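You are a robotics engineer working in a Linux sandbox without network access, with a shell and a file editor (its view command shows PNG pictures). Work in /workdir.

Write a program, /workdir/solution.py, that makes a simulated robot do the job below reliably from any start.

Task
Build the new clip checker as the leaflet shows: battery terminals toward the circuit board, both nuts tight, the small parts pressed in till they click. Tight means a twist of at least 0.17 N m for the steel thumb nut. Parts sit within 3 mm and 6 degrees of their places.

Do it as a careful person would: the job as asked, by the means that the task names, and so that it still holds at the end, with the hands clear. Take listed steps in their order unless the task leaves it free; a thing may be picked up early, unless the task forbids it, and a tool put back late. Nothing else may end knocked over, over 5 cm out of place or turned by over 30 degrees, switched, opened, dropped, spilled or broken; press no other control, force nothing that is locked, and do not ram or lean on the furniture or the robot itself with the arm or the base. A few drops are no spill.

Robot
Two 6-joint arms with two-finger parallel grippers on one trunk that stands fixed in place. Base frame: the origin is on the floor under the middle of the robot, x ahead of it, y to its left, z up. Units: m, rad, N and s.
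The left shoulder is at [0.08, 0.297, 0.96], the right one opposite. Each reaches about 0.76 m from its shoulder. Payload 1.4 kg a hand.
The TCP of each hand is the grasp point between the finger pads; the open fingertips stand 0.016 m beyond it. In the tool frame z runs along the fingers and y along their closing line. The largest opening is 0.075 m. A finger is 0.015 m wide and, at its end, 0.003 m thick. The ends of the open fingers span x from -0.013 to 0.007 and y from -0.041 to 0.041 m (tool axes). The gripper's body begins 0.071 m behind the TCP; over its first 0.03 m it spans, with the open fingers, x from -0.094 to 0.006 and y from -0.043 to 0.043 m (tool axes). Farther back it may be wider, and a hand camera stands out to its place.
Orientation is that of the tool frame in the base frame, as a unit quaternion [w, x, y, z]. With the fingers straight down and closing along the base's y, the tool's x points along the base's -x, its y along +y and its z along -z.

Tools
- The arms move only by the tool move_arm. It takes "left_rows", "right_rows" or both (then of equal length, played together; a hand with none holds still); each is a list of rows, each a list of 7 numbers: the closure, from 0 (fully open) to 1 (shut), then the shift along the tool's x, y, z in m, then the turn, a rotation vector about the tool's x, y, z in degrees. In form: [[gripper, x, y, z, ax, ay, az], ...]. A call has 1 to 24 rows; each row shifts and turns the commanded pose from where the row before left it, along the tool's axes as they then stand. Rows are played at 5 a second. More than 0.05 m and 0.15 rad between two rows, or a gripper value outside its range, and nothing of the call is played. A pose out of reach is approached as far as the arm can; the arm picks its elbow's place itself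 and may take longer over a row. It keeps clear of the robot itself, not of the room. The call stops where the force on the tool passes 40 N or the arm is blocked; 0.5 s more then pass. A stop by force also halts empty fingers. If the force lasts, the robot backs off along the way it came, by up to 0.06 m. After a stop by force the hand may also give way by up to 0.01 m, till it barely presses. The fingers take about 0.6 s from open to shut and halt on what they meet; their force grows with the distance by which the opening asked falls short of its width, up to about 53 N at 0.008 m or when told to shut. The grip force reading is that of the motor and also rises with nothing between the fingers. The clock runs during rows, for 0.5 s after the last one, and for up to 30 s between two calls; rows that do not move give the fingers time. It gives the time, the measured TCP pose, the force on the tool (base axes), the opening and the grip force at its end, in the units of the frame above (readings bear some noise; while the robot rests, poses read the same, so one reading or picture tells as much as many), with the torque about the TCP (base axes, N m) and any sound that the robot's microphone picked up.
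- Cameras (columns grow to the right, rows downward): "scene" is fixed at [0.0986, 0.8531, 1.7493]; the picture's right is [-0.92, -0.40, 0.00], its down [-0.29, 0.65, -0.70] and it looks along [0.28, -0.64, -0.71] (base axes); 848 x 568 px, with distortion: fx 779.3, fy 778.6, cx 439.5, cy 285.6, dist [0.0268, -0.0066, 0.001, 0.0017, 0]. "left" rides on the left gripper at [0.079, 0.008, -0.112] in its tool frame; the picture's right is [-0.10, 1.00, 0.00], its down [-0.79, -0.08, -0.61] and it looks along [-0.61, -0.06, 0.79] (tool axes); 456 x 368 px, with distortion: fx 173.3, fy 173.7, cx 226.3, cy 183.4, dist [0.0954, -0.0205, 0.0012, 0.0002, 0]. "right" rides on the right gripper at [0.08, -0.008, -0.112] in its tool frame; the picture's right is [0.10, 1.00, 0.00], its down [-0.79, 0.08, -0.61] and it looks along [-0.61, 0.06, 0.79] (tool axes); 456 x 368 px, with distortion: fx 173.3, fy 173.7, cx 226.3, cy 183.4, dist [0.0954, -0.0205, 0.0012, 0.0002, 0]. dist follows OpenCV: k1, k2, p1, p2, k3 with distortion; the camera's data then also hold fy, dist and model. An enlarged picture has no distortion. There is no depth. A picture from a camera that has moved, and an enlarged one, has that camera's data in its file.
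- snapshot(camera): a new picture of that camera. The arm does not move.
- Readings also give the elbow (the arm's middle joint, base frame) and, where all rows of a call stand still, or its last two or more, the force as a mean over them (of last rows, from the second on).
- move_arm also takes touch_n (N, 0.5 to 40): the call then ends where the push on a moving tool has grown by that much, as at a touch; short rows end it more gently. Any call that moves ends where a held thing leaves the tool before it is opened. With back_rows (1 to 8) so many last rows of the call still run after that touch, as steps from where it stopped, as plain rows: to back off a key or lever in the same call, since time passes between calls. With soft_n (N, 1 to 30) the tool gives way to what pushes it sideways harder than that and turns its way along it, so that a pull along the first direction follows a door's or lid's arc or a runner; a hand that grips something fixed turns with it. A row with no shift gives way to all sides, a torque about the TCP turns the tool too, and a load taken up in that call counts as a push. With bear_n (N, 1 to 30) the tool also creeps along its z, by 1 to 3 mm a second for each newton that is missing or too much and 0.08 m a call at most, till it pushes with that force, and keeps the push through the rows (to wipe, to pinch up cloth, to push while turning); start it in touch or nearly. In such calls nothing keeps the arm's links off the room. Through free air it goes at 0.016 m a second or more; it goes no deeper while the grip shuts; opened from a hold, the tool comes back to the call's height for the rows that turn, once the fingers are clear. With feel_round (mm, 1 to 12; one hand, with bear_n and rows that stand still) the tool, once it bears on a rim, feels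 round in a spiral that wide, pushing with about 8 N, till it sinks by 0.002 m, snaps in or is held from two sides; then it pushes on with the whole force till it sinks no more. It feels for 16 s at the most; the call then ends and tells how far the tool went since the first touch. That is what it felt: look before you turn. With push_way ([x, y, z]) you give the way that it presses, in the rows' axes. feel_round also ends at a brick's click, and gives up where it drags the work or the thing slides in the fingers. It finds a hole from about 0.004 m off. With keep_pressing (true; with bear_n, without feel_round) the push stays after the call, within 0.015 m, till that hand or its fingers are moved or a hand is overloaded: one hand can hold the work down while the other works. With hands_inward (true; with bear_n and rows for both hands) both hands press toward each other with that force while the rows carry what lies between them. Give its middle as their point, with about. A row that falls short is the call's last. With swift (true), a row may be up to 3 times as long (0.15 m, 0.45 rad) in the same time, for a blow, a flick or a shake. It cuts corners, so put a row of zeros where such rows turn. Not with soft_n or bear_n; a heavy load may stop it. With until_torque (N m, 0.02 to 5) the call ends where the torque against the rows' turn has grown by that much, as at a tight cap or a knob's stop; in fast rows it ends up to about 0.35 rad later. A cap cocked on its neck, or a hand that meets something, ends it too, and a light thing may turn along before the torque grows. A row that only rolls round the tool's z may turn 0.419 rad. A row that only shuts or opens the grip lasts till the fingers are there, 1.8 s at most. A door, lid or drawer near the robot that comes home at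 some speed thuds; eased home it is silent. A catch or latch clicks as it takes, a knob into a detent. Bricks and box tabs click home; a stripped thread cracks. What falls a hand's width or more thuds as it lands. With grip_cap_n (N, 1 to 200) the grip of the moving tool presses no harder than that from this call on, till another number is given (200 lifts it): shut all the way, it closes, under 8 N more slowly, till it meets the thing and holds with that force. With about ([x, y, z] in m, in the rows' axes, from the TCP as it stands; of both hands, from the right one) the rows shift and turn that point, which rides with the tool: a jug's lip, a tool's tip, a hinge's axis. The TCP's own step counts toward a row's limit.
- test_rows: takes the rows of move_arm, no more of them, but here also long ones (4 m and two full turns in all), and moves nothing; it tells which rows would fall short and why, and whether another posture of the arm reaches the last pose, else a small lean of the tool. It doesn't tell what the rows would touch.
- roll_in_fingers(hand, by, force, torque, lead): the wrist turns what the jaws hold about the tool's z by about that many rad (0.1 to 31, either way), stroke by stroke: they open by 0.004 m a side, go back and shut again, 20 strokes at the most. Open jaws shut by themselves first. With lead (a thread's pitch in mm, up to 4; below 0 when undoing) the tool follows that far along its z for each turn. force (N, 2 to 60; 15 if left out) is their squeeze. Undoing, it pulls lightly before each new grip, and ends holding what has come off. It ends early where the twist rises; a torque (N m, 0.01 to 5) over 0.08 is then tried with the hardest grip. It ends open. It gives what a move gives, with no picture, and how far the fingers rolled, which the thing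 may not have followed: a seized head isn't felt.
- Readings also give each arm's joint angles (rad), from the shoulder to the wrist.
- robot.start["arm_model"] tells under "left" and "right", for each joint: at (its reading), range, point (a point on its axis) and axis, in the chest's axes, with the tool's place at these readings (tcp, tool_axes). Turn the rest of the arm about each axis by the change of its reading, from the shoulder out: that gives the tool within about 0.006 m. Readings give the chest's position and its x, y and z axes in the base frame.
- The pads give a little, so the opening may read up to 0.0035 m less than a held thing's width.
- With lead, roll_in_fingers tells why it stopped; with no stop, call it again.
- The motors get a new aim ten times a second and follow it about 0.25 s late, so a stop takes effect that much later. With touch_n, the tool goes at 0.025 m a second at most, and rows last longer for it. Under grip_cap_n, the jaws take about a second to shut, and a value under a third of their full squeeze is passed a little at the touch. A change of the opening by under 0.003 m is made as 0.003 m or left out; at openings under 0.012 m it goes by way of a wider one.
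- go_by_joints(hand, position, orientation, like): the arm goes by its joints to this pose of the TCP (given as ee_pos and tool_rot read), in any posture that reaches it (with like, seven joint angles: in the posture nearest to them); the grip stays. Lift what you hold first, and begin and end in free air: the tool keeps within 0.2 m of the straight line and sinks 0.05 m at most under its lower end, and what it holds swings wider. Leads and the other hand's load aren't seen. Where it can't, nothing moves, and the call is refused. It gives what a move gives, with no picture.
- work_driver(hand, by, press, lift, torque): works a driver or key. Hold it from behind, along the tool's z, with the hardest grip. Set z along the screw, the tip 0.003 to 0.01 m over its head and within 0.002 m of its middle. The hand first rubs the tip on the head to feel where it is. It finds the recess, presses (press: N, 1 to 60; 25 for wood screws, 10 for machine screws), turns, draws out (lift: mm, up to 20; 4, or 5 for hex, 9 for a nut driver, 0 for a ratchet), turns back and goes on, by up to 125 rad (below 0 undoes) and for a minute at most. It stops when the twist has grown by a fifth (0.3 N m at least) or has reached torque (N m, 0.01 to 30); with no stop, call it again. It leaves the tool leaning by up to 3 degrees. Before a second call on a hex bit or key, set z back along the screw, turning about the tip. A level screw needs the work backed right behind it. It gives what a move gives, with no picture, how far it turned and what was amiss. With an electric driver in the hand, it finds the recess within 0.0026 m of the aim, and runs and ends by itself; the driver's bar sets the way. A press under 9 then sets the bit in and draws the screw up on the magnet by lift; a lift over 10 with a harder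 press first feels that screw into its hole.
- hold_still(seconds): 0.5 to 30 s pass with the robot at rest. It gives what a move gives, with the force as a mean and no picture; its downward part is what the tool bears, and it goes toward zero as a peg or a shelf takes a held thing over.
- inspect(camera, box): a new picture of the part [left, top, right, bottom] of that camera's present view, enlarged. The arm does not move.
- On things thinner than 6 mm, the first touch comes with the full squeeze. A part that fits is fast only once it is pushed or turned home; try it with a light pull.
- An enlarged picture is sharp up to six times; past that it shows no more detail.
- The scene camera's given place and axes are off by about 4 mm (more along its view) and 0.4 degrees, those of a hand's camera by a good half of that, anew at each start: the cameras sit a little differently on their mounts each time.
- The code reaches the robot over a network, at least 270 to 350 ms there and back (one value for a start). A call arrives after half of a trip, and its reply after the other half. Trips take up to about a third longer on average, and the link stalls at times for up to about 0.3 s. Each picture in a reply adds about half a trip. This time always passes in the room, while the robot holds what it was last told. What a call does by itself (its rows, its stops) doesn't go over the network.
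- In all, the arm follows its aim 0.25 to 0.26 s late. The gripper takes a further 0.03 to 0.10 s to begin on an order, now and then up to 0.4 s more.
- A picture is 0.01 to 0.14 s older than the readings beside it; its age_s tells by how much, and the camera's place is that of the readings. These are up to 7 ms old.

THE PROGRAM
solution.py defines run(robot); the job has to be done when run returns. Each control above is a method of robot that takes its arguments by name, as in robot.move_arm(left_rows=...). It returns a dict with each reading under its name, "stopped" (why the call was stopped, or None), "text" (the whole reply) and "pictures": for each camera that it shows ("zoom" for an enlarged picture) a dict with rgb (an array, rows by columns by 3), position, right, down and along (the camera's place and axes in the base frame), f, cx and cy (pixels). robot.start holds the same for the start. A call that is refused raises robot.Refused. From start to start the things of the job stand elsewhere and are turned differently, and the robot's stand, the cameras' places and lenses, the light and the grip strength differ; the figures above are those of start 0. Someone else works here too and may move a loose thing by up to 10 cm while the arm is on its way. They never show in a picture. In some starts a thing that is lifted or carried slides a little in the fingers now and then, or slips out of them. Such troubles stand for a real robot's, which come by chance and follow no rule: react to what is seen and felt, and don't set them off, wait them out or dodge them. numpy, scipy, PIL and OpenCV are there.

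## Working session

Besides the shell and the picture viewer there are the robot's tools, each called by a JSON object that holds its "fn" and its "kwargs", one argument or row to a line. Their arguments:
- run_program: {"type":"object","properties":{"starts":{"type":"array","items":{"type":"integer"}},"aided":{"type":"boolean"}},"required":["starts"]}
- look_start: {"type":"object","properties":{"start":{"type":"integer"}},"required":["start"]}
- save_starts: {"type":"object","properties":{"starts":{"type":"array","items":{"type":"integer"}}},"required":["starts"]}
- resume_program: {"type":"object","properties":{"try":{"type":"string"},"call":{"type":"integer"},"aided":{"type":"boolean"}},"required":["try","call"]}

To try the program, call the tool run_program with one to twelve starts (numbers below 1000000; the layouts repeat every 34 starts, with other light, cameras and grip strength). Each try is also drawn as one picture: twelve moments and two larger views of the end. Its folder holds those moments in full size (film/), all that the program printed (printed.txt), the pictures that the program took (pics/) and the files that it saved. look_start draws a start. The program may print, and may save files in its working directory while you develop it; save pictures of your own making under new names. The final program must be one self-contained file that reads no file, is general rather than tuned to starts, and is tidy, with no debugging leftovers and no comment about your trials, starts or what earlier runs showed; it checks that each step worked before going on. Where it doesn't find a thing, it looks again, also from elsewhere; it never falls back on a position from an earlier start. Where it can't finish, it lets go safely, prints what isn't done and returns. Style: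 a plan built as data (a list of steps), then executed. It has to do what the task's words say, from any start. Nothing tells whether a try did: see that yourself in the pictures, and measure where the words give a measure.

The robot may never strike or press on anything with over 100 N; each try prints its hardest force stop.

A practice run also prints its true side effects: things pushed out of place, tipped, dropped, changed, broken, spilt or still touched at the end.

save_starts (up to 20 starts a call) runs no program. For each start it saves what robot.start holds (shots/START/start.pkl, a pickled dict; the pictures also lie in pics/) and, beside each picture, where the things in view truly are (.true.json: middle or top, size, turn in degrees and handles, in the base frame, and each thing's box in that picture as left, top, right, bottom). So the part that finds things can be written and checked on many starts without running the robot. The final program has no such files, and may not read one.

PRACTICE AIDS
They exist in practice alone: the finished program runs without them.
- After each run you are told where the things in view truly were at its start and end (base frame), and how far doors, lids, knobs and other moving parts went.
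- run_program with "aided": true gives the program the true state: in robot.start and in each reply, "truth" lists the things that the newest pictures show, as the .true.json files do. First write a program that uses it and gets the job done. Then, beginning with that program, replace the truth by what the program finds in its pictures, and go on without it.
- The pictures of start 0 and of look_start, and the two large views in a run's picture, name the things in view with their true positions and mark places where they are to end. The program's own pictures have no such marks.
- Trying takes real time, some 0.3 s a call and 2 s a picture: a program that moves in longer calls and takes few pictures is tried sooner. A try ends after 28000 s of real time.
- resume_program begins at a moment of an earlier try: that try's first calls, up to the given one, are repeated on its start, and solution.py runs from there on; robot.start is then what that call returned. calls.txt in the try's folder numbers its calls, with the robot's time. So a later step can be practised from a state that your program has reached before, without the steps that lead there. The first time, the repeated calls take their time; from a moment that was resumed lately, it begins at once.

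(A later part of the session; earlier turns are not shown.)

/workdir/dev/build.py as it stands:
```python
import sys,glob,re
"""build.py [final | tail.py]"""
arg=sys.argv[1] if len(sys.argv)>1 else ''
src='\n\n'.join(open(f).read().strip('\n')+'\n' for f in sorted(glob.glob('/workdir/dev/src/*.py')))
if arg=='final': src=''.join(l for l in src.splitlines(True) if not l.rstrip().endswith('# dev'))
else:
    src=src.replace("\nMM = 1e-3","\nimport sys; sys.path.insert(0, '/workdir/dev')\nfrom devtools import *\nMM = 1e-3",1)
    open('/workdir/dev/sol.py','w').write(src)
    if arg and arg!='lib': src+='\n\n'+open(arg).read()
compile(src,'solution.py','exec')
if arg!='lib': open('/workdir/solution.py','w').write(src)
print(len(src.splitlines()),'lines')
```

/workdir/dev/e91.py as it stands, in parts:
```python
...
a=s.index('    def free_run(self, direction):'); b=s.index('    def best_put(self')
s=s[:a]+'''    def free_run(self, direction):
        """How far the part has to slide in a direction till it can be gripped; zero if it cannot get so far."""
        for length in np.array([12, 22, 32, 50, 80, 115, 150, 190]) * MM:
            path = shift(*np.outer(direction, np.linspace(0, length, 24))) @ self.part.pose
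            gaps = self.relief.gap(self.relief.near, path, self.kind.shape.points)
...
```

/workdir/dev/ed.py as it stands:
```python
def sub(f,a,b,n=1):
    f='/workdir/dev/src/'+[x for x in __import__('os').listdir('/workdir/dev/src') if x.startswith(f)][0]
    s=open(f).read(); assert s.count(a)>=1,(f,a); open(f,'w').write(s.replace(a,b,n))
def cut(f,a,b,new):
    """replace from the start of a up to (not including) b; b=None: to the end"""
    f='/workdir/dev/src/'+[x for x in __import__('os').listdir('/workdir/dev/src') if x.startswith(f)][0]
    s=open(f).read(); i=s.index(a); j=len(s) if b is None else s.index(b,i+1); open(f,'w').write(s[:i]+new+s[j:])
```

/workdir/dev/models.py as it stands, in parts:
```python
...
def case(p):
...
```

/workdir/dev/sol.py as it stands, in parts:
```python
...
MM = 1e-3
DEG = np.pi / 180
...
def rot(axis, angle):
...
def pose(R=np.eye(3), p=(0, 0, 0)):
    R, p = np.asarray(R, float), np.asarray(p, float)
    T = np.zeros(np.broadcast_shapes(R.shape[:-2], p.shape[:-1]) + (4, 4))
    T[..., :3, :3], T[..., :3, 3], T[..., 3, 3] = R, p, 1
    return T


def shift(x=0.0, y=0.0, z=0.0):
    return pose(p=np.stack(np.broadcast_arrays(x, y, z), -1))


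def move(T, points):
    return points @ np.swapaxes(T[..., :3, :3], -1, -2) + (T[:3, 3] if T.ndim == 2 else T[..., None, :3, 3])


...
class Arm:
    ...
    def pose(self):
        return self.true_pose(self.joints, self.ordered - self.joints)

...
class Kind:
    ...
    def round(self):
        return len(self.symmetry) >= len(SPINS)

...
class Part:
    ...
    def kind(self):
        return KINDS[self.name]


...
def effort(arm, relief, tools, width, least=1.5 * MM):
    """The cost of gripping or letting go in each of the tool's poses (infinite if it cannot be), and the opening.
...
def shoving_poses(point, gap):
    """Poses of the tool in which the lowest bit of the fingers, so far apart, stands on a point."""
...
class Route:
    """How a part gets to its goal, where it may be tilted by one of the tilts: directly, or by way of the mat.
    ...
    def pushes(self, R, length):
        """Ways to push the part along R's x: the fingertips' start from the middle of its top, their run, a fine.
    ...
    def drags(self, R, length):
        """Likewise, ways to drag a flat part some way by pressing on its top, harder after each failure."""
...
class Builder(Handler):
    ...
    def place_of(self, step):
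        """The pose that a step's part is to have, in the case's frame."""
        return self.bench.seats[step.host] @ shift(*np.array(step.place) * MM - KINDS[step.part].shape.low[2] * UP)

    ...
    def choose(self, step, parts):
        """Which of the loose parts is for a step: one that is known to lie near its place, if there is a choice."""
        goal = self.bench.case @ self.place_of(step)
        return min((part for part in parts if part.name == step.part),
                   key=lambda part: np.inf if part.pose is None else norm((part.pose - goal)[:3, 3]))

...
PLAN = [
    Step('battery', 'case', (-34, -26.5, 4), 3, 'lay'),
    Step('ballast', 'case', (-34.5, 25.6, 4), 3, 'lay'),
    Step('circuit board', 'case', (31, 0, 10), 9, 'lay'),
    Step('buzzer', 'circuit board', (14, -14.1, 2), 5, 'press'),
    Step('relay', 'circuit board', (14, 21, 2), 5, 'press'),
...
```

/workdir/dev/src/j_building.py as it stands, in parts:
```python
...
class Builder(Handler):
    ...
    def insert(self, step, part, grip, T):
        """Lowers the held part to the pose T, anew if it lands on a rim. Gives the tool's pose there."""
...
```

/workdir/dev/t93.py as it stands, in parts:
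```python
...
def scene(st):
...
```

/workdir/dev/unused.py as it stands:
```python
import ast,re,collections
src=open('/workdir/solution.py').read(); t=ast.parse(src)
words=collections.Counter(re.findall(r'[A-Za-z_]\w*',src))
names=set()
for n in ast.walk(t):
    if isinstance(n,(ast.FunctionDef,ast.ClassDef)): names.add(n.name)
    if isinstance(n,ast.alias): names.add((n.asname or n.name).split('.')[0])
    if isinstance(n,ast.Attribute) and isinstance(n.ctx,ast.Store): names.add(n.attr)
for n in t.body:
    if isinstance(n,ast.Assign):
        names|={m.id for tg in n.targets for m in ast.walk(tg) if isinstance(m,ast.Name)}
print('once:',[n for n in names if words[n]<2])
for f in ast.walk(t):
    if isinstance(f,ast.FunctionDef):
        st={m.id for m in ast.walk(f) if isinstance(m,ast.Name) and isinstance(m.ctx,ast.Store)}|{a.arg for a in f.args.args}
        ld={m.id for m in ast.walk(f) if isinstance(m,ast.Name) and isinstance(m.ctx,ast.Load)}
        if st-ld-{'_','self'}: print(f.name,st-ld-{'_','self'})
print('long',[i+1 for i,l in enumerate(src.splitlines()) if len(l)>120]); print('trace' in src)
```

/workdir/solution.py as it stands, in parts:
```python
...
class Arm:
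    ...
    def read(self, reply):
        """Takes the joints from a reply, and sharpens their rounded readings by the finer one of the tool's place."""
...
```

```bash
cd /workdir/dev; nproc; cat t93.py; python3 build.py lib; (timeout 200 python3 m2.py 9 > /tmp/m9.txt 2>&1 &); (timeout 200 python3 m2.py 20 > /tmp/m20.txt 2>&1 &); sed -n 236,345p src/h_grips.py; sed -n 80,125p src/i_handling.py; grep -n "PATIENCE" -r src
```

```text
2
from t62 import *
import json
def scene(st):
    b,arms=load('/workdir/dry/5.pkl')
    for a in arms: a.faults=a.faults*0
    things={}
    for f in glob.glob(f'/workdir/shots/{st}/pics/*.true.json'):
        d=json.load(open(f))
        for t in d if isinstance(d,list) else d['things']: things[t['name'],tuple(t['centre'])]=t
    cxy={30:(0.557,0.08),31:(0.607,-0.02),28:(0.407,0.03)}[st]; b.case=pose(rot(2,-np.pi/2),(*cxy,MAT)); b.parts=[]
    for t in things.values():
        if t['name'] in NAMES:
            k=KINDS[NAMES[t['name']]]; tilt=t.get('tilt',0); far=t['centre'][0]>cxy[0]+0.09
            R=rot(1,tilt*DEG)@rot(2,t['yaw']*DEG) if tilt<40 and far else rot(2,t['yaw']*DEG)@(ON_END if 60<tilt<120 else UPRIGHT)
            b.parts.append(Part(NAMES[t['name']],k.resting(R,t['centre'],TABLE if far or t['centre'][2]<0.752 else MAT)))
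    F=Builder.__new__(Builder); F.bench=b; F.arms=arms
    return F,b,arms
if __name__=='__main__':
    st=int(sys.argv[1]); F,b,arms=scene(st); step=PLAN[{30:1,31:0}[st]]; part=F.choose(step,b.parts); goal=b.case@F.place_of(step); print(len(b.parts))
    for k in range(7):
        t=time.time(); r=Route(arms,b,part,goal,(4,8),0); g=r.take(1.5*MM) or r.take(0)
        if g: print('take',g.arm.name,r.cost,part.pose[:3,3].round(3),r.give(g)[1]); break
        s=r.shove()
        if k==0:
            g=r.take(-1.5*MM) or r.take(-3*MM) or r.take(-4.5*MM)
            if g: T,fin,_=r.give(g); print(' last resort',g.arm.name,r.cost,fin,T[:3,3].round(3),np.arccos(abs(T[2,2]))/DEG)
        if not s: print('no shove',[round(r.free_run(R[:,0])*1e3) for R in rot(2,np.arange(0,360,15)*DEG)]); break
        e=move(s[1][0],hand_points(round(part.kind.fingertip_gap/MM))[0]); low=e[np.argsort(e[:,2])[:2]].mean(0)-part.pose[:3,3]; way=(s[1][-1]-s[1][0])[:3,3]
        print('shove',s[0].name,r.cost.round(1),'tip',(low*1e3).round(),'way',(way*1e3).round(),'lean',(np.arccos(-s[1][0,2,2])/DEG).round(),round(time.time()-t),'s',flush=True)
        lead=min(low@unit(way)+part.kind.shape.radius*0.85,0); part.pose=shift(*unit(way)*(norm(way)+lead))@part.pose
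2393 lines
        if np.isinf((costs + onward)[p, a, g]):
            return None
        self.aim = self.goals[self.best_goals[a, g]] @ self.seats[g] if direct[a, g] <= onward[a, g] else None
        self.part.pose = T @ self.alike[p % len(self.alike)]
        return Grip(self.arms[a], self.seats[g], float(openings[p, a, g]), self.widths[g], poses[p] @ self.seats[g])

    def can_grip(self, T):
        return np.isfinite(self.efforts(T @ self.alike, 0.55)[0]).any()

    def free_run(self, direction):
        """How far the part has to slide in a direction till it can be gripped; zero if it cannot get so far."""
        for length in np.array([12, 22, 32, 50, 80, 115, 150, 190]) * MM:
            path = shift(*np.outer(direction, np.linspace(0, length, 24))) @ self.part.pose
            gaps = self.relief.gap(self.relief.near, path, self.kind.shape.points)
            if gaps.min() < min(gaps[0], 0) - 2.5 * MM or gaps.max() > max(gaps[0], 0) + 2.5 * MM:
                break
            if self.can_grip(path[-1]):
                return length
        return 0

    def pushes(self, R, length):
        """Ways to push the part along R's x: the fingertips' start from the middle of its top, their run, a fine.

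        The fingers come down as far behind the part, and push as deep under its top, as there is room for.
        """
        for aside, (depth, behind, fine) in itertools.product((0, -4, 4), SHOVES):
            back = behind * (self.kind.shape.radius + 10 * MM)
            yield R @ (-back, aside * MM, -depth * MM), back + length, fine + abs(aside)

    def drags(self, R, length):
        """Likewise, ways to drag a flat part some way by pressing on its top, harder after each failure."""
        T, shape = self.part.pose, self.kind.shape
        normal = T[:3, :3] @ (T[2, :3] * (abs(T[2, :3]) > 0.75))
        if self.kind.round or not normal.any():
            return
        normal, points = unit(normal), shape.points @ T[:3, :3].T
        extent, depth = (points @ R).max(0), min(4 + len(self.part.failed), 8) * MM
        for ahead, aside in grid([0, 0.35, 0.7], [0, -0.35, 0.35]):
            spot = R @ (extent * (ahead, aside, 0))
            spot[2] = ((points @ normal).max() - spot @ normal) / normal[2] - extent[2] - depth
            yield spot, min(length, 45 * MM), 3 * abs(aside)

    def shove(self):
        """How to push or else drag the part toward where it can be gripped: the arm and its tool's poses. Or None."""
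        T, shape, gap = self.part.pose, self.kind.shape, self.kind.fingertip_gap
        tools = shoving_poses(np.r_[T[:2, 3], move(T, shape.points)[:, 2].max()], gap)
        if self.kind.round and abs(T[2, 2]) < 0.5:
            turns = rot(2, np.arctan2(T[1, 2], T[0, 2]) + np.arange(0, 360, 90) * DEG)
        else:
            turns = self.bench.case[:3, :3] @ rot(2, np.arange(0, 360, 15) * DEG)
        runs = [(R, length) for R in turns for length in [self.free_run(R[:, 0])] if length]
        for ways in (self.pushes, self.drags):
            options = []
            for (R, length), arm in itertools.product(runs, self.arms):
                cornerwise = np.sin(2 * np.arccos(tools[:, :3, 1] @ R[:, 0])) ** 2
                for start, run, fine in ways(R, length):
                    way = shift(*(start + np.linspace(0, run, int(run / (12 * MM)) + 2)[:, None] * R[:, 0]).T)
                    costs = np.zeros(len(tools))
                    for step in way:
                        use = np.isfinite(costs)
                        more = effort(arm, self.relief, step @ tools[use], gap, -2 * MM)[0]
                        costs[use] = np.maximum(costs[use], more)
                    costs += failure_fine(arm, way[0] @ tools, self.part.failed) + 3 * cornerwise
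                    options.append((costs.min() + fine + length / (15 * MM), arm, way @ tools[np.argmin(costs)]))
            cost, *shove = min(options, key=lambda option: option[0], default=[np.inf])
            self.cost = cost  # dev
            if np.isfinite(cost):
                return shove

    def best_put(self, grip, poses, fines):
        """Of some poses for the held part, the best one's cost, that pose, and the opening for letting go there."""
        tools = poses @ grip.seat
        use = np.nonzero((tools[:, 2, 2] < -0.5) & (abs(tools[:, 2, 1]) < 0.3))[0]
        fines = fines[use] + failure_fine(grip.arm, tools[use], self.part.failed)
        for least in (1.5 * MM, 0.5 * MM):
            costs, openings = effort(grip.arm, self.relief, tools[use], grip.width, least)
            if np.isfinite(costs).any():
                k = np.argmin(costs + fines)
                return (costs + fines)[k], poses[use[k]], openings[k]
        return np.inf, None, None

    def give(self, grip):
        """Where to put the part that is truly held so: its pose, whether that is the goal, and the opening."""
        cost, T, opening = self.best_put(grip, self.goals, self.fines + slant_fine(self.goals @ grip.seat))
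        if cost + self.toll < (REGRIP if self.aim is None else np.inf):
            return T, True, opening
        if self.aim is not None:
            self.part.failed.append((grip.arm, self.aim))
        stages, values, _ = self.stages
        for tilts, drop in (((6, 12), 0), ((6, 12), 3 * MM), ((20, 28), 0)):
            poses, fines = self.tilted((stages[:, None] @ self.alike).reshape(-1, 4, 4), tilts)
            fines = fines + np.repeat(np.minimum(values, 100), len(poses) // max(len(stages), 1))
            cost, T, opening = self.best_put(grip, shift(z=drop) @ poses, fines)
            if np.isfinite(cost):
                return T, False, opening
        raise Trouble(f'there is no room to put the {self.part.name} down')
        if bench.over_case(point, 0.07 * hidden):
            seen = self.sight_case(arm, point, part.kind.shape.radius + 0.04, bench.case) @ inv(bench.case) @ tool
        else:
            seen = self.sight_part(arm, part, part.pose) @ inv(part.pose) @ tool
        if norm(offset(tool, seen)[:3]) > 9 * MM:
            part.lose()
            raise Trouble(f'the {part.name} has moved')
        return seen

    def shove(self, part, arm, tools):
        """Pushes a part along with the fingertips, through some poses of the tool, and forgets where it is."""
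        part.failed.append((arm, tools[0]))
        seen = self.approach(part, arm, tools[0], part.kind.fingertip_gap, HOVER)
        part.pose = tools[-1] @ inv(tools[1]) @ part.pose
        part.lose()
        for tool in [raised(seen, 16 * MM), *seen @ inv(tools[0]) @ tools]:
            arm.glide(tool, 3 * MM)
            arm.settle(tool, 1.5 * MM, tries=3)
            trace('    shove', offset(tool, arm.pose) / deviation(1, 1), 'F', arm.force)  # dev
            if norm(arm.miss(tool, FINGERTIP * UP) * (1, 1, 0.6)) > 6.5 * MM:
                break
        self.back_off(arm)

    def pick(self, part, grip):
        arm = grip.arm
        tool = grip.origin = self.approach(part, arm, grip.origin, grip.opening, HOVER)
        arm.glide(raised(tool, 16 * MM))
        arm.settle(raised(tool, 16 * MM), 1.5 * MM)
        arm.glide(raised(tool, 2.5 * MM), 4 * MM)
        arm.settle(tool, 0.9 * MM, tries=5)
        trace('  at grip: miss', offset(tool, arm.pose) / deviation(1, 1), 'F', arm.force)  # dev
        if arm.miss(tool, FINGERTIP * UP)[2] > 3.5 * MM:
            raise Trouble(f'the fingers do not get round the {part.name}')
        arm.shut(part.kind.squeeze)
        trace('  shut: opening', arm.opening * 1e3, 'of', grip.width * 1e3, 'moved', offset(tool, arm.pose) / deviation(1, 1), 'grip force', STATE['last'][arm.name + '_finger_force'])  # dev
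        arm.glide(raised(arm.pose))
        self.sight_held(part, grip, just_taken=True)

    def hover(self, part, grip, T):
        """Carries the part to above the pose T."""
        self.travel(grip.arm, grip.arm.joints_for(shift(z=HOVER) @ T @ grip.seat), (part, inv(grip.seat)))
        self.sight_held(part, grip)

    def let_go(self, part, grip, opening):
        arm = grip.arm
        arm.bear(0, arm.pose, np.zeros(3))
src/j_building.py:10:PATIENCE = 4 * 3600
src/j_building.py:185:        if time.monotonic() - self.began > PATIENCE:
```

{"fn": "save_starts", "kwargs": {
  "starts": [0]
}}

```text
shots/0: start.pkl, pics/000_scene.true.json, pics/000_right.true.json, pics/000_left.true.json
```

```bash
cd /workdir/dev; sleep 45; tail -n 6 /tmp/m9.txt /tmp/m20.txt; ls -d /workdir/*/ | head -30; ls -la --time-style=full-iso /workdir/tries 2>/dev/null | tail -14; sed -n 1,30p src/j_building.py; sed -n 130,260p src/j_building.py
```

```text
==> /tmp/m9.txt <==

==> /tmp/m20.txt <==
/workdir/cache/
/workdir/cache_old/
/workdir/cache_old2/
/workdir/dev/
/workdir/dry/
/workdir/pics/
/workdir/runs/
/workdir/shots/
/workdir/start0/
# ---------------------------------------------------------------- Fitting the parts

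# How far above its place a part rests before it is fixed in each way.
RISE = {'lay': 0.0, 'press': 1.5 * MM, 'screw': 6 * MM}
PECKS = np.array([(0, 0), (1, 0.3), (-0.7, 0.8), (-0.3, -1), (0.8, -0.9), (0, 0)]) * MM
ASIDES = np.array([(0, 0, 0), (0, 60, 0), (0, -60, 0), (-60, 0, 0), (60, 0, 30), (-40, 80, 30), (-40, -80, 30)]) * MM
NUT_TORQUE, PITCH = 0.24, 1 * MM

# After so many seconds no new attempt is begun.
PATIENCE = 4 * 3600


class Builder(Handler):
    """Carries out the steps of the plan."""

    def __init__(self, robot, bench):
        super().__init__(robot, bench)
        self.began = time.monotonic()

    def place_of(self, step):
        """The pose that a step's part is to have, in the case's frame."""
        return self.bench.seats[step.host] @ shift(*np.array(step.place) * MM - KINDS[step.part].shape.low[2] * UP)

    def sits(self, step, part, rise, slack=1.0):
        """Whether a part sits straight in its place, or above it by no more than rise."""
        goal = self.bench.case @ self.place_of(step)
        miss = offset(goal, part.kind.nearest(part.pose, goal))
        tilt = slack * (2.5 if step.fixing == 'lay' else 7) * DEG + np.clip(-miss[2] / (20 * MM), 0, 2 * DEG)
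        height = rise + slack * max(1.4, 0.18 * step.depth) * MM
        return norm(miss[:2]) < 2.7 * MM and miss[2] < height and norm(miss[3:]) < tilt
        tool = self.approach(part, arm, tool, part.kind.fingertip_gap + 2 * MM, 20 * MM)
        arm.sounds = []
        with suppress(Trouble):
            arm.glide(raised(tool, 6 * MM), 5 * MM)
            arm.settle(raised(tool, 6 * MM), 1 * MM, point)
            if arm.lower(tool, 5 * MM, point) > -5 * MM:
                self.press(arm, tool, point, most)
            arm.bear(0, arm.pose, point)
        self.back_off(arm)
        if not arm.snapped:
            self.measure(part, part.pose)
        return arm.snapped

    def screw_down(self, step, part):
        """Turns a nut that sits on its stud, stroke by stroke. Tells whether it is down and tight."""
        goal = self.bench.case @ self.place_of(step)
        arm, seats = longest_stroke(self.arms, self.bench.relief(part), goal)
        turns, opening, stops = (len(seats) - 1) * STROKE_STEP / 360, NUT_WIDTH + 11 * MM, 0
        T = part.pose = shift(z=part.pose[2, 3] - goal[2, 3]) @ goal
        trace('STROKE', arm.name, turns * 360, 'lean', np.arccos(-seats[0][2, 2]) / DEG)  # dev
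        self.travel(arm, arm.joints_for(raised(T @ seats[0])))
        arm.open_to(opening)
        T = pose(goal[:3, :3], self.sight_part(arm, part, T)[:3, 3])
        arm.glide(raised(T @ seats[0], 16 * MM))
        arm.settle(raised(T @ seats[0], 16 * MM), 1.5 * MM)
        arm.glide(T @ seats[0], 4 * MM)
        for _ in range(int(7 / turns) + 4):
            arm.settle(T @ seats[0], 1.5 * MM, tries=3)
            arm.shut(200)
            if abs(arm.opening - NUT_WIDTH + 2 * MM) > 3 * MM:
                raise Trouble('the fingers miss the nut')
            path = arm.joints_for(shift(z=np.linspace(0, -turns * PITCH - 1 * MM, len(seats))) @ T @ seats)
            stops = stops + 1 if arm.twist(path[1:], NUT_TORQUE) else 0
            trace('  stroke', stops, 'miss', offset(T @ seats[-1], arm.pose) / deviation(1, 1), 'F', arm.force, 'M', arm.moment)  # dev
            arm.open_to(opening)
            if stops == 2:
                break
            arm.sweep(np.r_[[arm.ordered], path[np.argmin(norm(path - arm.joints, axis=1))::-1]])
            T = shift(z=-turns * PITCH * (not stops)) @ T
            seen = self.spot_part(arm, part, T)
            if seen is not None and norm((seen - T)[:3, 3]) < 8 * MM:
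                T = shift(*(seen - T)[:3, 3] / 3) @ T
        arm.glide(raised(arm.pose))
        self.measure(part, shift(z=min(T[2, 3] - goal[2, 3], RISE['screw']) * (stops < 2)) @ goal)
        return stops == 2 and self.sits(step, part, 1 * MM)

    def choose(self, step, parts):
        """Which of the loose parts is for a step: one that is known to lie near its place, if there is a choice."""
        goal = self.bench.case @ self.place_of(step)
        return min((part for part in parts if part.name == step.part),
                   key=lambda part: np.inf if part.pose is None else norm((part.pose - goal)[:3, 3]))

    @contextmanager
    def attempt(self, part):
        """One go at a part; after trouble, the hand is freed for the next one."""
        if time.monotonic() - self.began > PATIENCE:
            raise Hopeless('the time is up')
        if part.dead_ends > 20:
            raise Hopeless(f'the {part.name} is out of reach')
        try:
            yield
        except Trouble as trouble:
            print(f'{part.name}: {trouble}')
            trace('TROUBLE', trouble)  # dev
            self.back_off(self.active)

    def shielded(self, part, later):
        """Whether a part lies so far behind the case that the later assembly would keep the hands from it."""
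        if part.pose is None or later.in_front(part.pose[:3, 3]):
            return False
        return not Route(self.arms, later.draft([]), part, part.pose, (), 0).can_grip(part.pose)

    def clear_ahead(self, steps):
        """Moves to the open mat those parts of the steps that would be shielded when it is their turn."""
        later = self.bench.draft(self.bench.parts)
        for step in steps:
            part = self.choose(step, later.parts)
            for _ in range(8 * (step is not steps[0] and self.shielded(part, later))):
                with self.attempt(part):
                    if part.pose is None:
                        self.find_again(part, self.bench.case @ self.place_of(step))
                    if not self.shielded(part, later):
                        break
                    print(f'{part.name}: moving it out from behind the case')
                    self.bring(step, part, early=True)
            later.build_in(part, self.place_of(step))

    def carry_out(self, step):
        """Works on a step from whatever the cameras show, till its part is fixed in its place."""
        part, done, slack, tries = self.choose(step, self.bench.parts), False, 1.0, 0
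        for _ in range(60):
            with self.attempt(part):
                if part.pose is None:
                    self.find_again(part, self.bench.case @ self.place_of(step))
                if tries > 2 or not self.sits(step, part, RISE[step.fixing] * 1.3, slack):
                    slack, tries = min(slack + 0.35 * self.bench.over_case(part.pose[:3, 3]), 2), 0
                    done = self.bring(step, part)
                elif step.fixing == 'press':
                    tries += 1
                    done = self.push_home(part, 28 if tries == 1 else 36)
                    if part.kind.deceptive and not done and (tries > 2 or self.sits(step, part, -0.7 * MM)):
                        part.pose = part.pose @ pose(UPSIDE_DOWN)
                else:
                    done = step.fixing == 'lay' or self.screw_down(step, part)
            if done:
                self.bench.build_in(part, self.place_of(step))
                return
        raise Hopeless(f'the {step.part} does not get fixed in its place')

    def withdraw(self):
        """Takes the hands clear of the work."""
        if self.active is not None:
            with suppress(Trouble, Hopeless):
                self.back_off(self.active)
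                self.activate(None)
                for arm in self.arms:
                    arm.jump(arm.home)
```

```bash
cd /workdir/dev; ls /workdir/runs | tail -14; for d in $(ls -d /workdir/runs/041*); do echo $d; ls -la --time-style=full-iso $d | head -12; done | head -70; tail -n 6 /tmp/m9.txt /tmp/m20.txt
```

```text
038_start39
038_start43
039_start20
039_start21
039_start22
039_start23
039_start24
039_start25
041_start26
041_start27
041_start28
041_start29
041_start30
041_start31
/workdir/runs/041_start26
total 1708
drwxr-xr-x   4 agent agent    4096 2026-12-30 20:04:09.980894796 +0000 .
drwxr-xr-x 129 agent agent    4096 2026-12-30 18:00:00.828580604 +0000 ..
-rw-r--r--   1 agent agent   47420 1970-01-01 00:00:00.000000000 +0000 calls.txt
drwxr-xr-x   2 agent agent    4096 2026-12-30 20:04:09.836894790 +0000 film
-rw-r--r--   1 agent agent 1519310 1970-01-01 00:00:00.000000000 +0000 film.png
drwxr-xr-x   2 agent agent   36864 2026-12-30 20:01:53.398272012 +0000 pics
-rw-r--r--   1 agent agent     819 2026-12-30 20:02:27.788890486 +0000 printed.txt
-rw-r--r--   1 agent agent  121719 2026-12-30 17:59:44.938547402 +0000 solution.py
/workdir/runs/041_start27
total 1572
drwxr-xr-x   4 agent agent    4096 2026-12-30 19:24:51.684795327 +0000 .
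drwxr-xr-x 129 agent agent    4096 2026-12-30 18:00:00.828580604 +0000 ..
-rw-r--r--   1 agent agent   31753 1970-01-01 00:00:00.000000000 +0000 calls.txt
drwxr-xr-x   2 agent agent    4096 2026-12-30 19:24:51.576795323 +0000 film
-rw-r--r--   1 agent agent 1416036 1970-01-01 00:00:00.000000000 +0000 film.png
drwxr-xr-x   2 agent agent   20480 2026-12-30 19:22:57.957036475 +0000 pics
-rw-r--r--   1 agent agent      27 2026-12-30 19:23:43.700792460 +0000 printed.txt
-rw-r--r--   1 agent agent  121719 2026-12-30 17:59:59.764888557 +0000 solution.py
/workdir/runs/041_start28
total 1756
drwxr-xr-x   4 agent agent    4096 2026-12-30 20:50:35.537012287 +0000 .
drwxr-xr-x 129 agent agent    4096 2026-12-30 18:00:00.828580604 +0000 ..
-rw-r--r--   1 agent agent   69613 1970-01-01 00:00:00.000000000 +0000 calls.txt
drwxr-xr-x   2 agent agent    4096 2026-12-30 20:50:34.209012231 +0000 film
-rw-r--r--   1 agent agent 1511627 1970-01-01 00:00:00.000000000 +0000 film.png
drwxr-xr-x   2 agent agent   69632 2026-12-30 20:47:44.185371776 +0000 pics
-rw-r--r--   1 agent agent    1802 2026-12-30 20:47:48.689005249 +0000 printed.txt
-rw-r--r--   1 agent agent  121719 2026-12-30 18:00:00.836405563 +0000 solution.py
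/workdir/runs/041_start29
total 1540
drwxr-xr-x   4 agent agent    4096 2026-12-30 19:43:05.008841442 +0000 .
drwxr-xr-x 129 agent agent    4096 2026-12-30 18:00:00.828580604 +0000 ..
-rw-r--r--   1 agent agent   39239 1970-01-01 00:00:00.000000000 +0000 calls.txt
drwxr-xr-x   2 agent agent    4096 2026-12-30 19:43:04.792841433 +0000 film
-rw-r--r--   1 agent agent 1373497 1970-01-01 00:00:00.000000000 +0000 film.png
drwxr-xr-x   2 agent agent   20480 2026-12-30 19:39:35.076118930 +0000 pics
-rw-r--r--   1 agent agent     208 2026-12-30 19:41:26.848837302 +0000 printed.txt
-rw-r--r--   1 agent agent  121719 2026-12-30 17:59:45.701678688 +0000 solution.py
/workdir/runs/041_start30
total 1616
drwxr-xr-x   4 agent agent    4096 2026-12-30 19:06:06.560747872 +0000 .
drwxr-xr-x 129 agent agent    4096 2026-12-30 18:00:00.828580604 +0000 ..
-rw-r--r--   1 agent agent   27766 1970-01-01 00:00:00.000000000 +0000 calls.txt
drwxr-xr-x   2 agent agent    4096 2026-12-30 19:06:06.452747867 +0000 film
-rw-r--r--   1 agent agent 1444040 1970-01-01 00:00:00.000000000 +0000 film.png
drwxr-xr-x   2 agent agent   36864 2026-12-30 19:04:52.951087579 +0000 pics
-rw-r--r--   1 agent agent    1411 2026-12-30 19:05:02.020745149 +0000 printed.txt
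-rw-r--r--   1 agent agent  121719 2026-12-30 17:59:45.016523828 +0000 solution.py
/workdir/runs/041_start31
total 1596
drwxr-xr-x   4 agent agent    4096 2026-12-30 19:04:43.104744352 +0000 .
drwxr-xr-x 129 agent agent    4096 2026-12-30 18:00:00.828580604 +0000 ..
-rw-r--r--   1 agent agent   26062 1970-01-01 00:00:00.000000000 +0000 calls.txt
drwxr-xr-x   2 agent agent    4096 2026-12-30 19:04:43.000744347 +0000 film
-rw-r--r--   1 agent agent 1424353 1970-01-01 00:00:00.000000000 +0000 film.png
drwxr-xr-x   2 agent agent   36864 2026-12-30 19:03:24.685325546 +0000 pics
-rw-r--r--   1 agent agent    1420 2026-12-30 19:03:36.912741560 +0000 printed.txt
-rw-r--r--   1 agent agent  121719 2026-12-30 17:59:45.409922680 +0000 solution.py
==> /tmp/m9.txt <==
green lens: moving it out from behind the case
orange lens: moving it out from behind the case
9 batter 139r 1s | ballas 131r 1s | circui 368r 10s | buzzer 131r 1s | relay 139r 1s | panel 476r 19s | nut 382r 3s | nut 386r 3s | key to 155r 2s | rocker 136r 1s | nest 144r 1s | red le 299r 11s | green  150r 2s | orange 359r 9s

==> /tmp/m20.txt <==
```

```bash
cd /workdir/dev; tail -n 4 /tmp/m20.txt; cp src/h_grips.py /tmp/h_keep.py; sed -i 's/grid(\[0, 0.35, 0.7\], \[0, -0.35, 0.35\])/grid([-0.7, -0.35, 0, 0.35, 0.7], [0, -0.35, 0.35])/' src/h_grips.py; python3 build.py lib; time timeout 100 python3 t93.py 31; tail -n 4 /tmp/m20.txt
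```

```text
2393 lines
14
no shove [0, 0, 0, 0, 0, 0, 0, 0, 0, 0, 0, 0, 0, 0, 0, 0, 0, 0, 150, 0, 0, 0, 0, 0]
green lens: moving it out from behind the case
20 batter 329r 29s | ballas 138r 1s | circui 148r 1s | buzzer 169r 2s | relay 151r 1s | panel 299r 11s | nut 357r 3s | nut 365r 3s | key to 141r 2s | rocker 130r 1s | nest 152r 1s | red le 336r 9s | green  314r 9s | orange 375r 9s
real	0m21.267s
user	0m19.425s
sys	0m1.219s
```

```bash
cd /workdir/dev; cat > t94.py <<'E'
from t93 import *
F,b,arms=scene(31); step=PLAN[0]; part=F.choose(step,b.parts); goal=b.case@F.place_of(step)
r=Route(arms,b,part,goal,(4,8),0); T=part.pose; shape=part.kind.shape; gap=part.kind.fingertip_gap
print(T.round(3), shape.low, b.case[:3,3])
tools=shoving_poses(np.r_[T[:2,3], move(T,shape.points)[:,2].max()],gap)
R=b.case[:3,:3]@rot(2,270*DEG); print(R[:,0])
for R in (rot(2,-90*DEG),):
  for start,run,fine in list(r.drags(R,0.15))+list(r.pushes(R,0.15)):
    out=[]
    for arm in arms:
        costs=np.zeros(len(tools)); n=0
        for s in np.arange(0,0.07,0.008):
            use=np.isfinite(costs)
            costs[use]=np.maximum(costs[use],effort(arm,r.relief,shift(*(start+s*R[:,0]))@tools[use],gap,-2*MM)[0])
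            if not np.isfinite(costs).any(): break
            n+=1
        out.append(n)
    print((start*1e3).round(),out)
for p in b.parts:
    if p.pose is not None and p.pose[0,3]>0.55: print(p.name,p.pose[:3,3].round(3))
E
timeout 100 python3 t94.py
```

```text
[[ 0.07  0.93  0.38  0.73]
 [-1.    0.07  0.    0.02]
 [-0.03 -0.37  0.93  0.75]
 [ 0.    0.    0.    1.  ]] [-0.02 -0.01 -0.01] [ 0.61 -0.02  0.75]
[-1.  0.  0.]
[-0. 18. -8.] [0, 0]
[-6. 18. -6.] [0, 0]
[  6.  18. -10.] [0, 0]
[-0.  9. -8.] [0, 0]
[-6.  9. -6.] [0, 0]
[  6.   9. -10.] [0, 0]
[ 0.  0. -8.] [0, 0]
[-6. -0. -6.] [0, 0]
[  6.   0. -10.] [0, 0]
[ 0. -9. -8.] [0, 0]
[-6. -9. -6.] [0, 0]
[  6.  -9. -10.] [0, 0]
[  0. -18.  -8.] [0, 0]
[ -6. -18.  -6.] [0, 0]
[  6. -18. -10.] [0, 0]
[-0. 39. -9.] [0, 0]
[-0. 39. -6.] [0, 0]
[-0. 31. -3.] [0, 0]
[-0. 12. -3.] [0, 0]
[ 0.  0. -2.] [0, 0]
[-4. 39. -9.] [0, 0]
[-4. 39. -6.] [0, 0]
[-4. 31. -3.] [0, 0]
[-4. 12. -3.] [0, 0]
[-4. -0. -2.] [0, 0]
[ 4. 39. -9.] [0, 0]
[ 4. 39. -6.] [0, 0]
[ 4. 31. -3.] [0, 0]
[ 4. 12. -3.] [0, 0]
[ 4.  0. -2.] [0, 0]
battery [0.73 0.02 0.75]
circuit board [ 0.65 -0.16  0.75]
panel [0.58 0.18 0.75]
key top [ 0.62 -0.24  0.76]
```

```bash
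cd /workdir/dev; sed -i 's/grid(\[-0.7, -0.35, 0, 0.35, 0.7\], \[0, -0.35, 0.35\])/grid([-0.7, -0.35, 0, 0.35, 0.7], [0, -0.35, 0.35, -0.7, 0.7])/' src/h_grips.py; python3 build.py lib; timeout 100 python3 t94.py | grep -v '\[0, 0\]' | head -20
```

```text
2393 lines
[[ 0.07  0.93  0.38  0.73]
 [-1.    0.07  0.    0.02]
 [-0.03 -0.37  0.93  0.75]
 [ 0.    0.    0.    1.  ]] [-0.02 -0.01 -0.01] [ 0.61 -0.02  0.75]
[-1.  0.  0.]
battery [0.73 0.02 0.75]
circuit board [ 0.65 -0.16  0.75]
panel [0.58 0.18 0.75]
key top [ 0.62 -0.24  0.76]
```

```bash
cd /workdir/dev; cp /tmp/h_keep.py src/h_grips.py; sed -i 's/^PATIENCE = .*/PATIENCE = 115 * 60/' src/j_building.py; python3 build.py final; python3 unused.py; python3 -m pyflakes ../solution.py 2>&1 | head; python3 -c "
import ast,builtins,sys
sys.path.insert(0,'/workdir'); import solution
src=open('/workdir/solution.py').read(); t=ast.parse(src)
names={n.id for n in ast.walk(t) if isinstance(n,ast.Name) and isinstance(n.ctx,ast.Load)}
bound={n.id for n in ast.walk(t) if isinstance(n,ast.Name) and not isinstance(n.ctx,ast.Load)}|{a.arg for n in ast.walk(t) if isinstance(n,ast.arguments) for a in n.args+n.kwonlyargs+[x for x in (n.vararg,n.kwarg) if x]}|{n.name for n in ast.walk(t) if isinstance(n,(ast.FunctionDef,ast.ExceptHandler,ast.ClassDef))}
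print('undefined',names-bound-set(dir(builtins))-set(dir(solution)))"; cp -r src src_042; cp ../solution.py solution_042.py; sed -n 300,330p src/g_finding.py
```

```text
2359 lines
once: []
long []
True
python3.13: No module named pyflakes
undefined set()
        self.search(missing, tours, WIDER_AREA)

    def survey(self):
        self.search(self.bench.parts, [self.survey_places()], WORK_AREA)
        self.search_missing()

    def confirm_case(self, part):
        """Makes sure, from one side after the other, that the case still stands in its place."""
        for toward in unit(np.array([(0, 0, 1), (-1, 1, 2), (-1, -1, 2), (0, 1, 2), (0, -1, 2)])):
            with suppress(Trouble):
                if self.align(self.view(self.bench.case[:3, 3] + 0.02 * UP, 0.11, 0.26, toward, part), part):
                    return
        raise Hopeless('the case no longer stands in its place')

    def aligned_views(self, part, T):
        """Pictures of a part at a pose in the case, from different sides, and aligned on the case where that shows."""
        arm, border, taken, aligned = self.active, 32 * MM, [], []
        part.see(T)
        while len(aligned) < 2 and len(taken) < 4:
            if not taken and norm((arm.pose - T)[:3, 3]) < 0.08:
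                taken.append(arm.picture(T[:3, 3], part.kind.shape.radius + border))
            else:
                self.close_view(part.kind, T, taken, border, part)
            aligned += taken[-1:] * self.align(taken[-1], part)
        if not aligned and part.kind.shape is not PANEL:
            self.confirm_case(part)
        return aligned or taken[-2:]

    @staticmethod
    def exact_fit(shape, T, pictures, spread, slips=0.0):
        """The fit of a shape near a pose, in pictures that are aligned on the case."""
```

```bash
cd /workdir/dev; PYTHONPATH=. python3 - <<'E'
from ed import sub
sub('h_',"for start, run, fine in ways(R, length):","for start, span, fine in ways(R, length):")
sub('h_',"np.linspace(0, run, int(run / (12 * MM)) + 2)","np.linspace(0, span, int(span / (12 * MM)) + 2)")
sub('h_',"from the middle of its top, their run, a fine.","from the middle of its top, their span, a fine.")
E
python3 build.py final; python3 unused.py; grep -n "^PATIENCE" ../solution.py; rm -r src_042; cp -r src src_042; cp ../solution.py solution_042.py
```

```text
2359 lines
once: ['run']
long []
True
2079:PATIENCE = 115 * 60
```

```bash
cd /workdir; ls runs | tail -4; cmp solution.py dev/solution_042.py && echo same; grep -n "^PATIENCE" solution.py
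```

```text
041_start28
041_start29
041_start30
041_start31
same
2079:PATIENCE = 115 * 60
```

{"fn": "save_starts", "kwargs": {
  "starts": [0]
}}

```text
shots/0: start.pkl, pics/000_scene.true.json, pics/000_right.true.json, pics/000_left.true.json
```

```bash
cd /workdir/dev; sed -i 's/^PATIENCE = .*/PATIENCE = 103 * 60/' src/j_building.py; python3 build.py final; python3 unused.py; grep -n "^PATIENCE" ../solution.py; rm -r src_042; cp -r src src_042; cp ../solution.py solution_042.py
```

```text
2359 lines
once: ['run']
long []
True
2079:PATIENCE = 103 * 60
```

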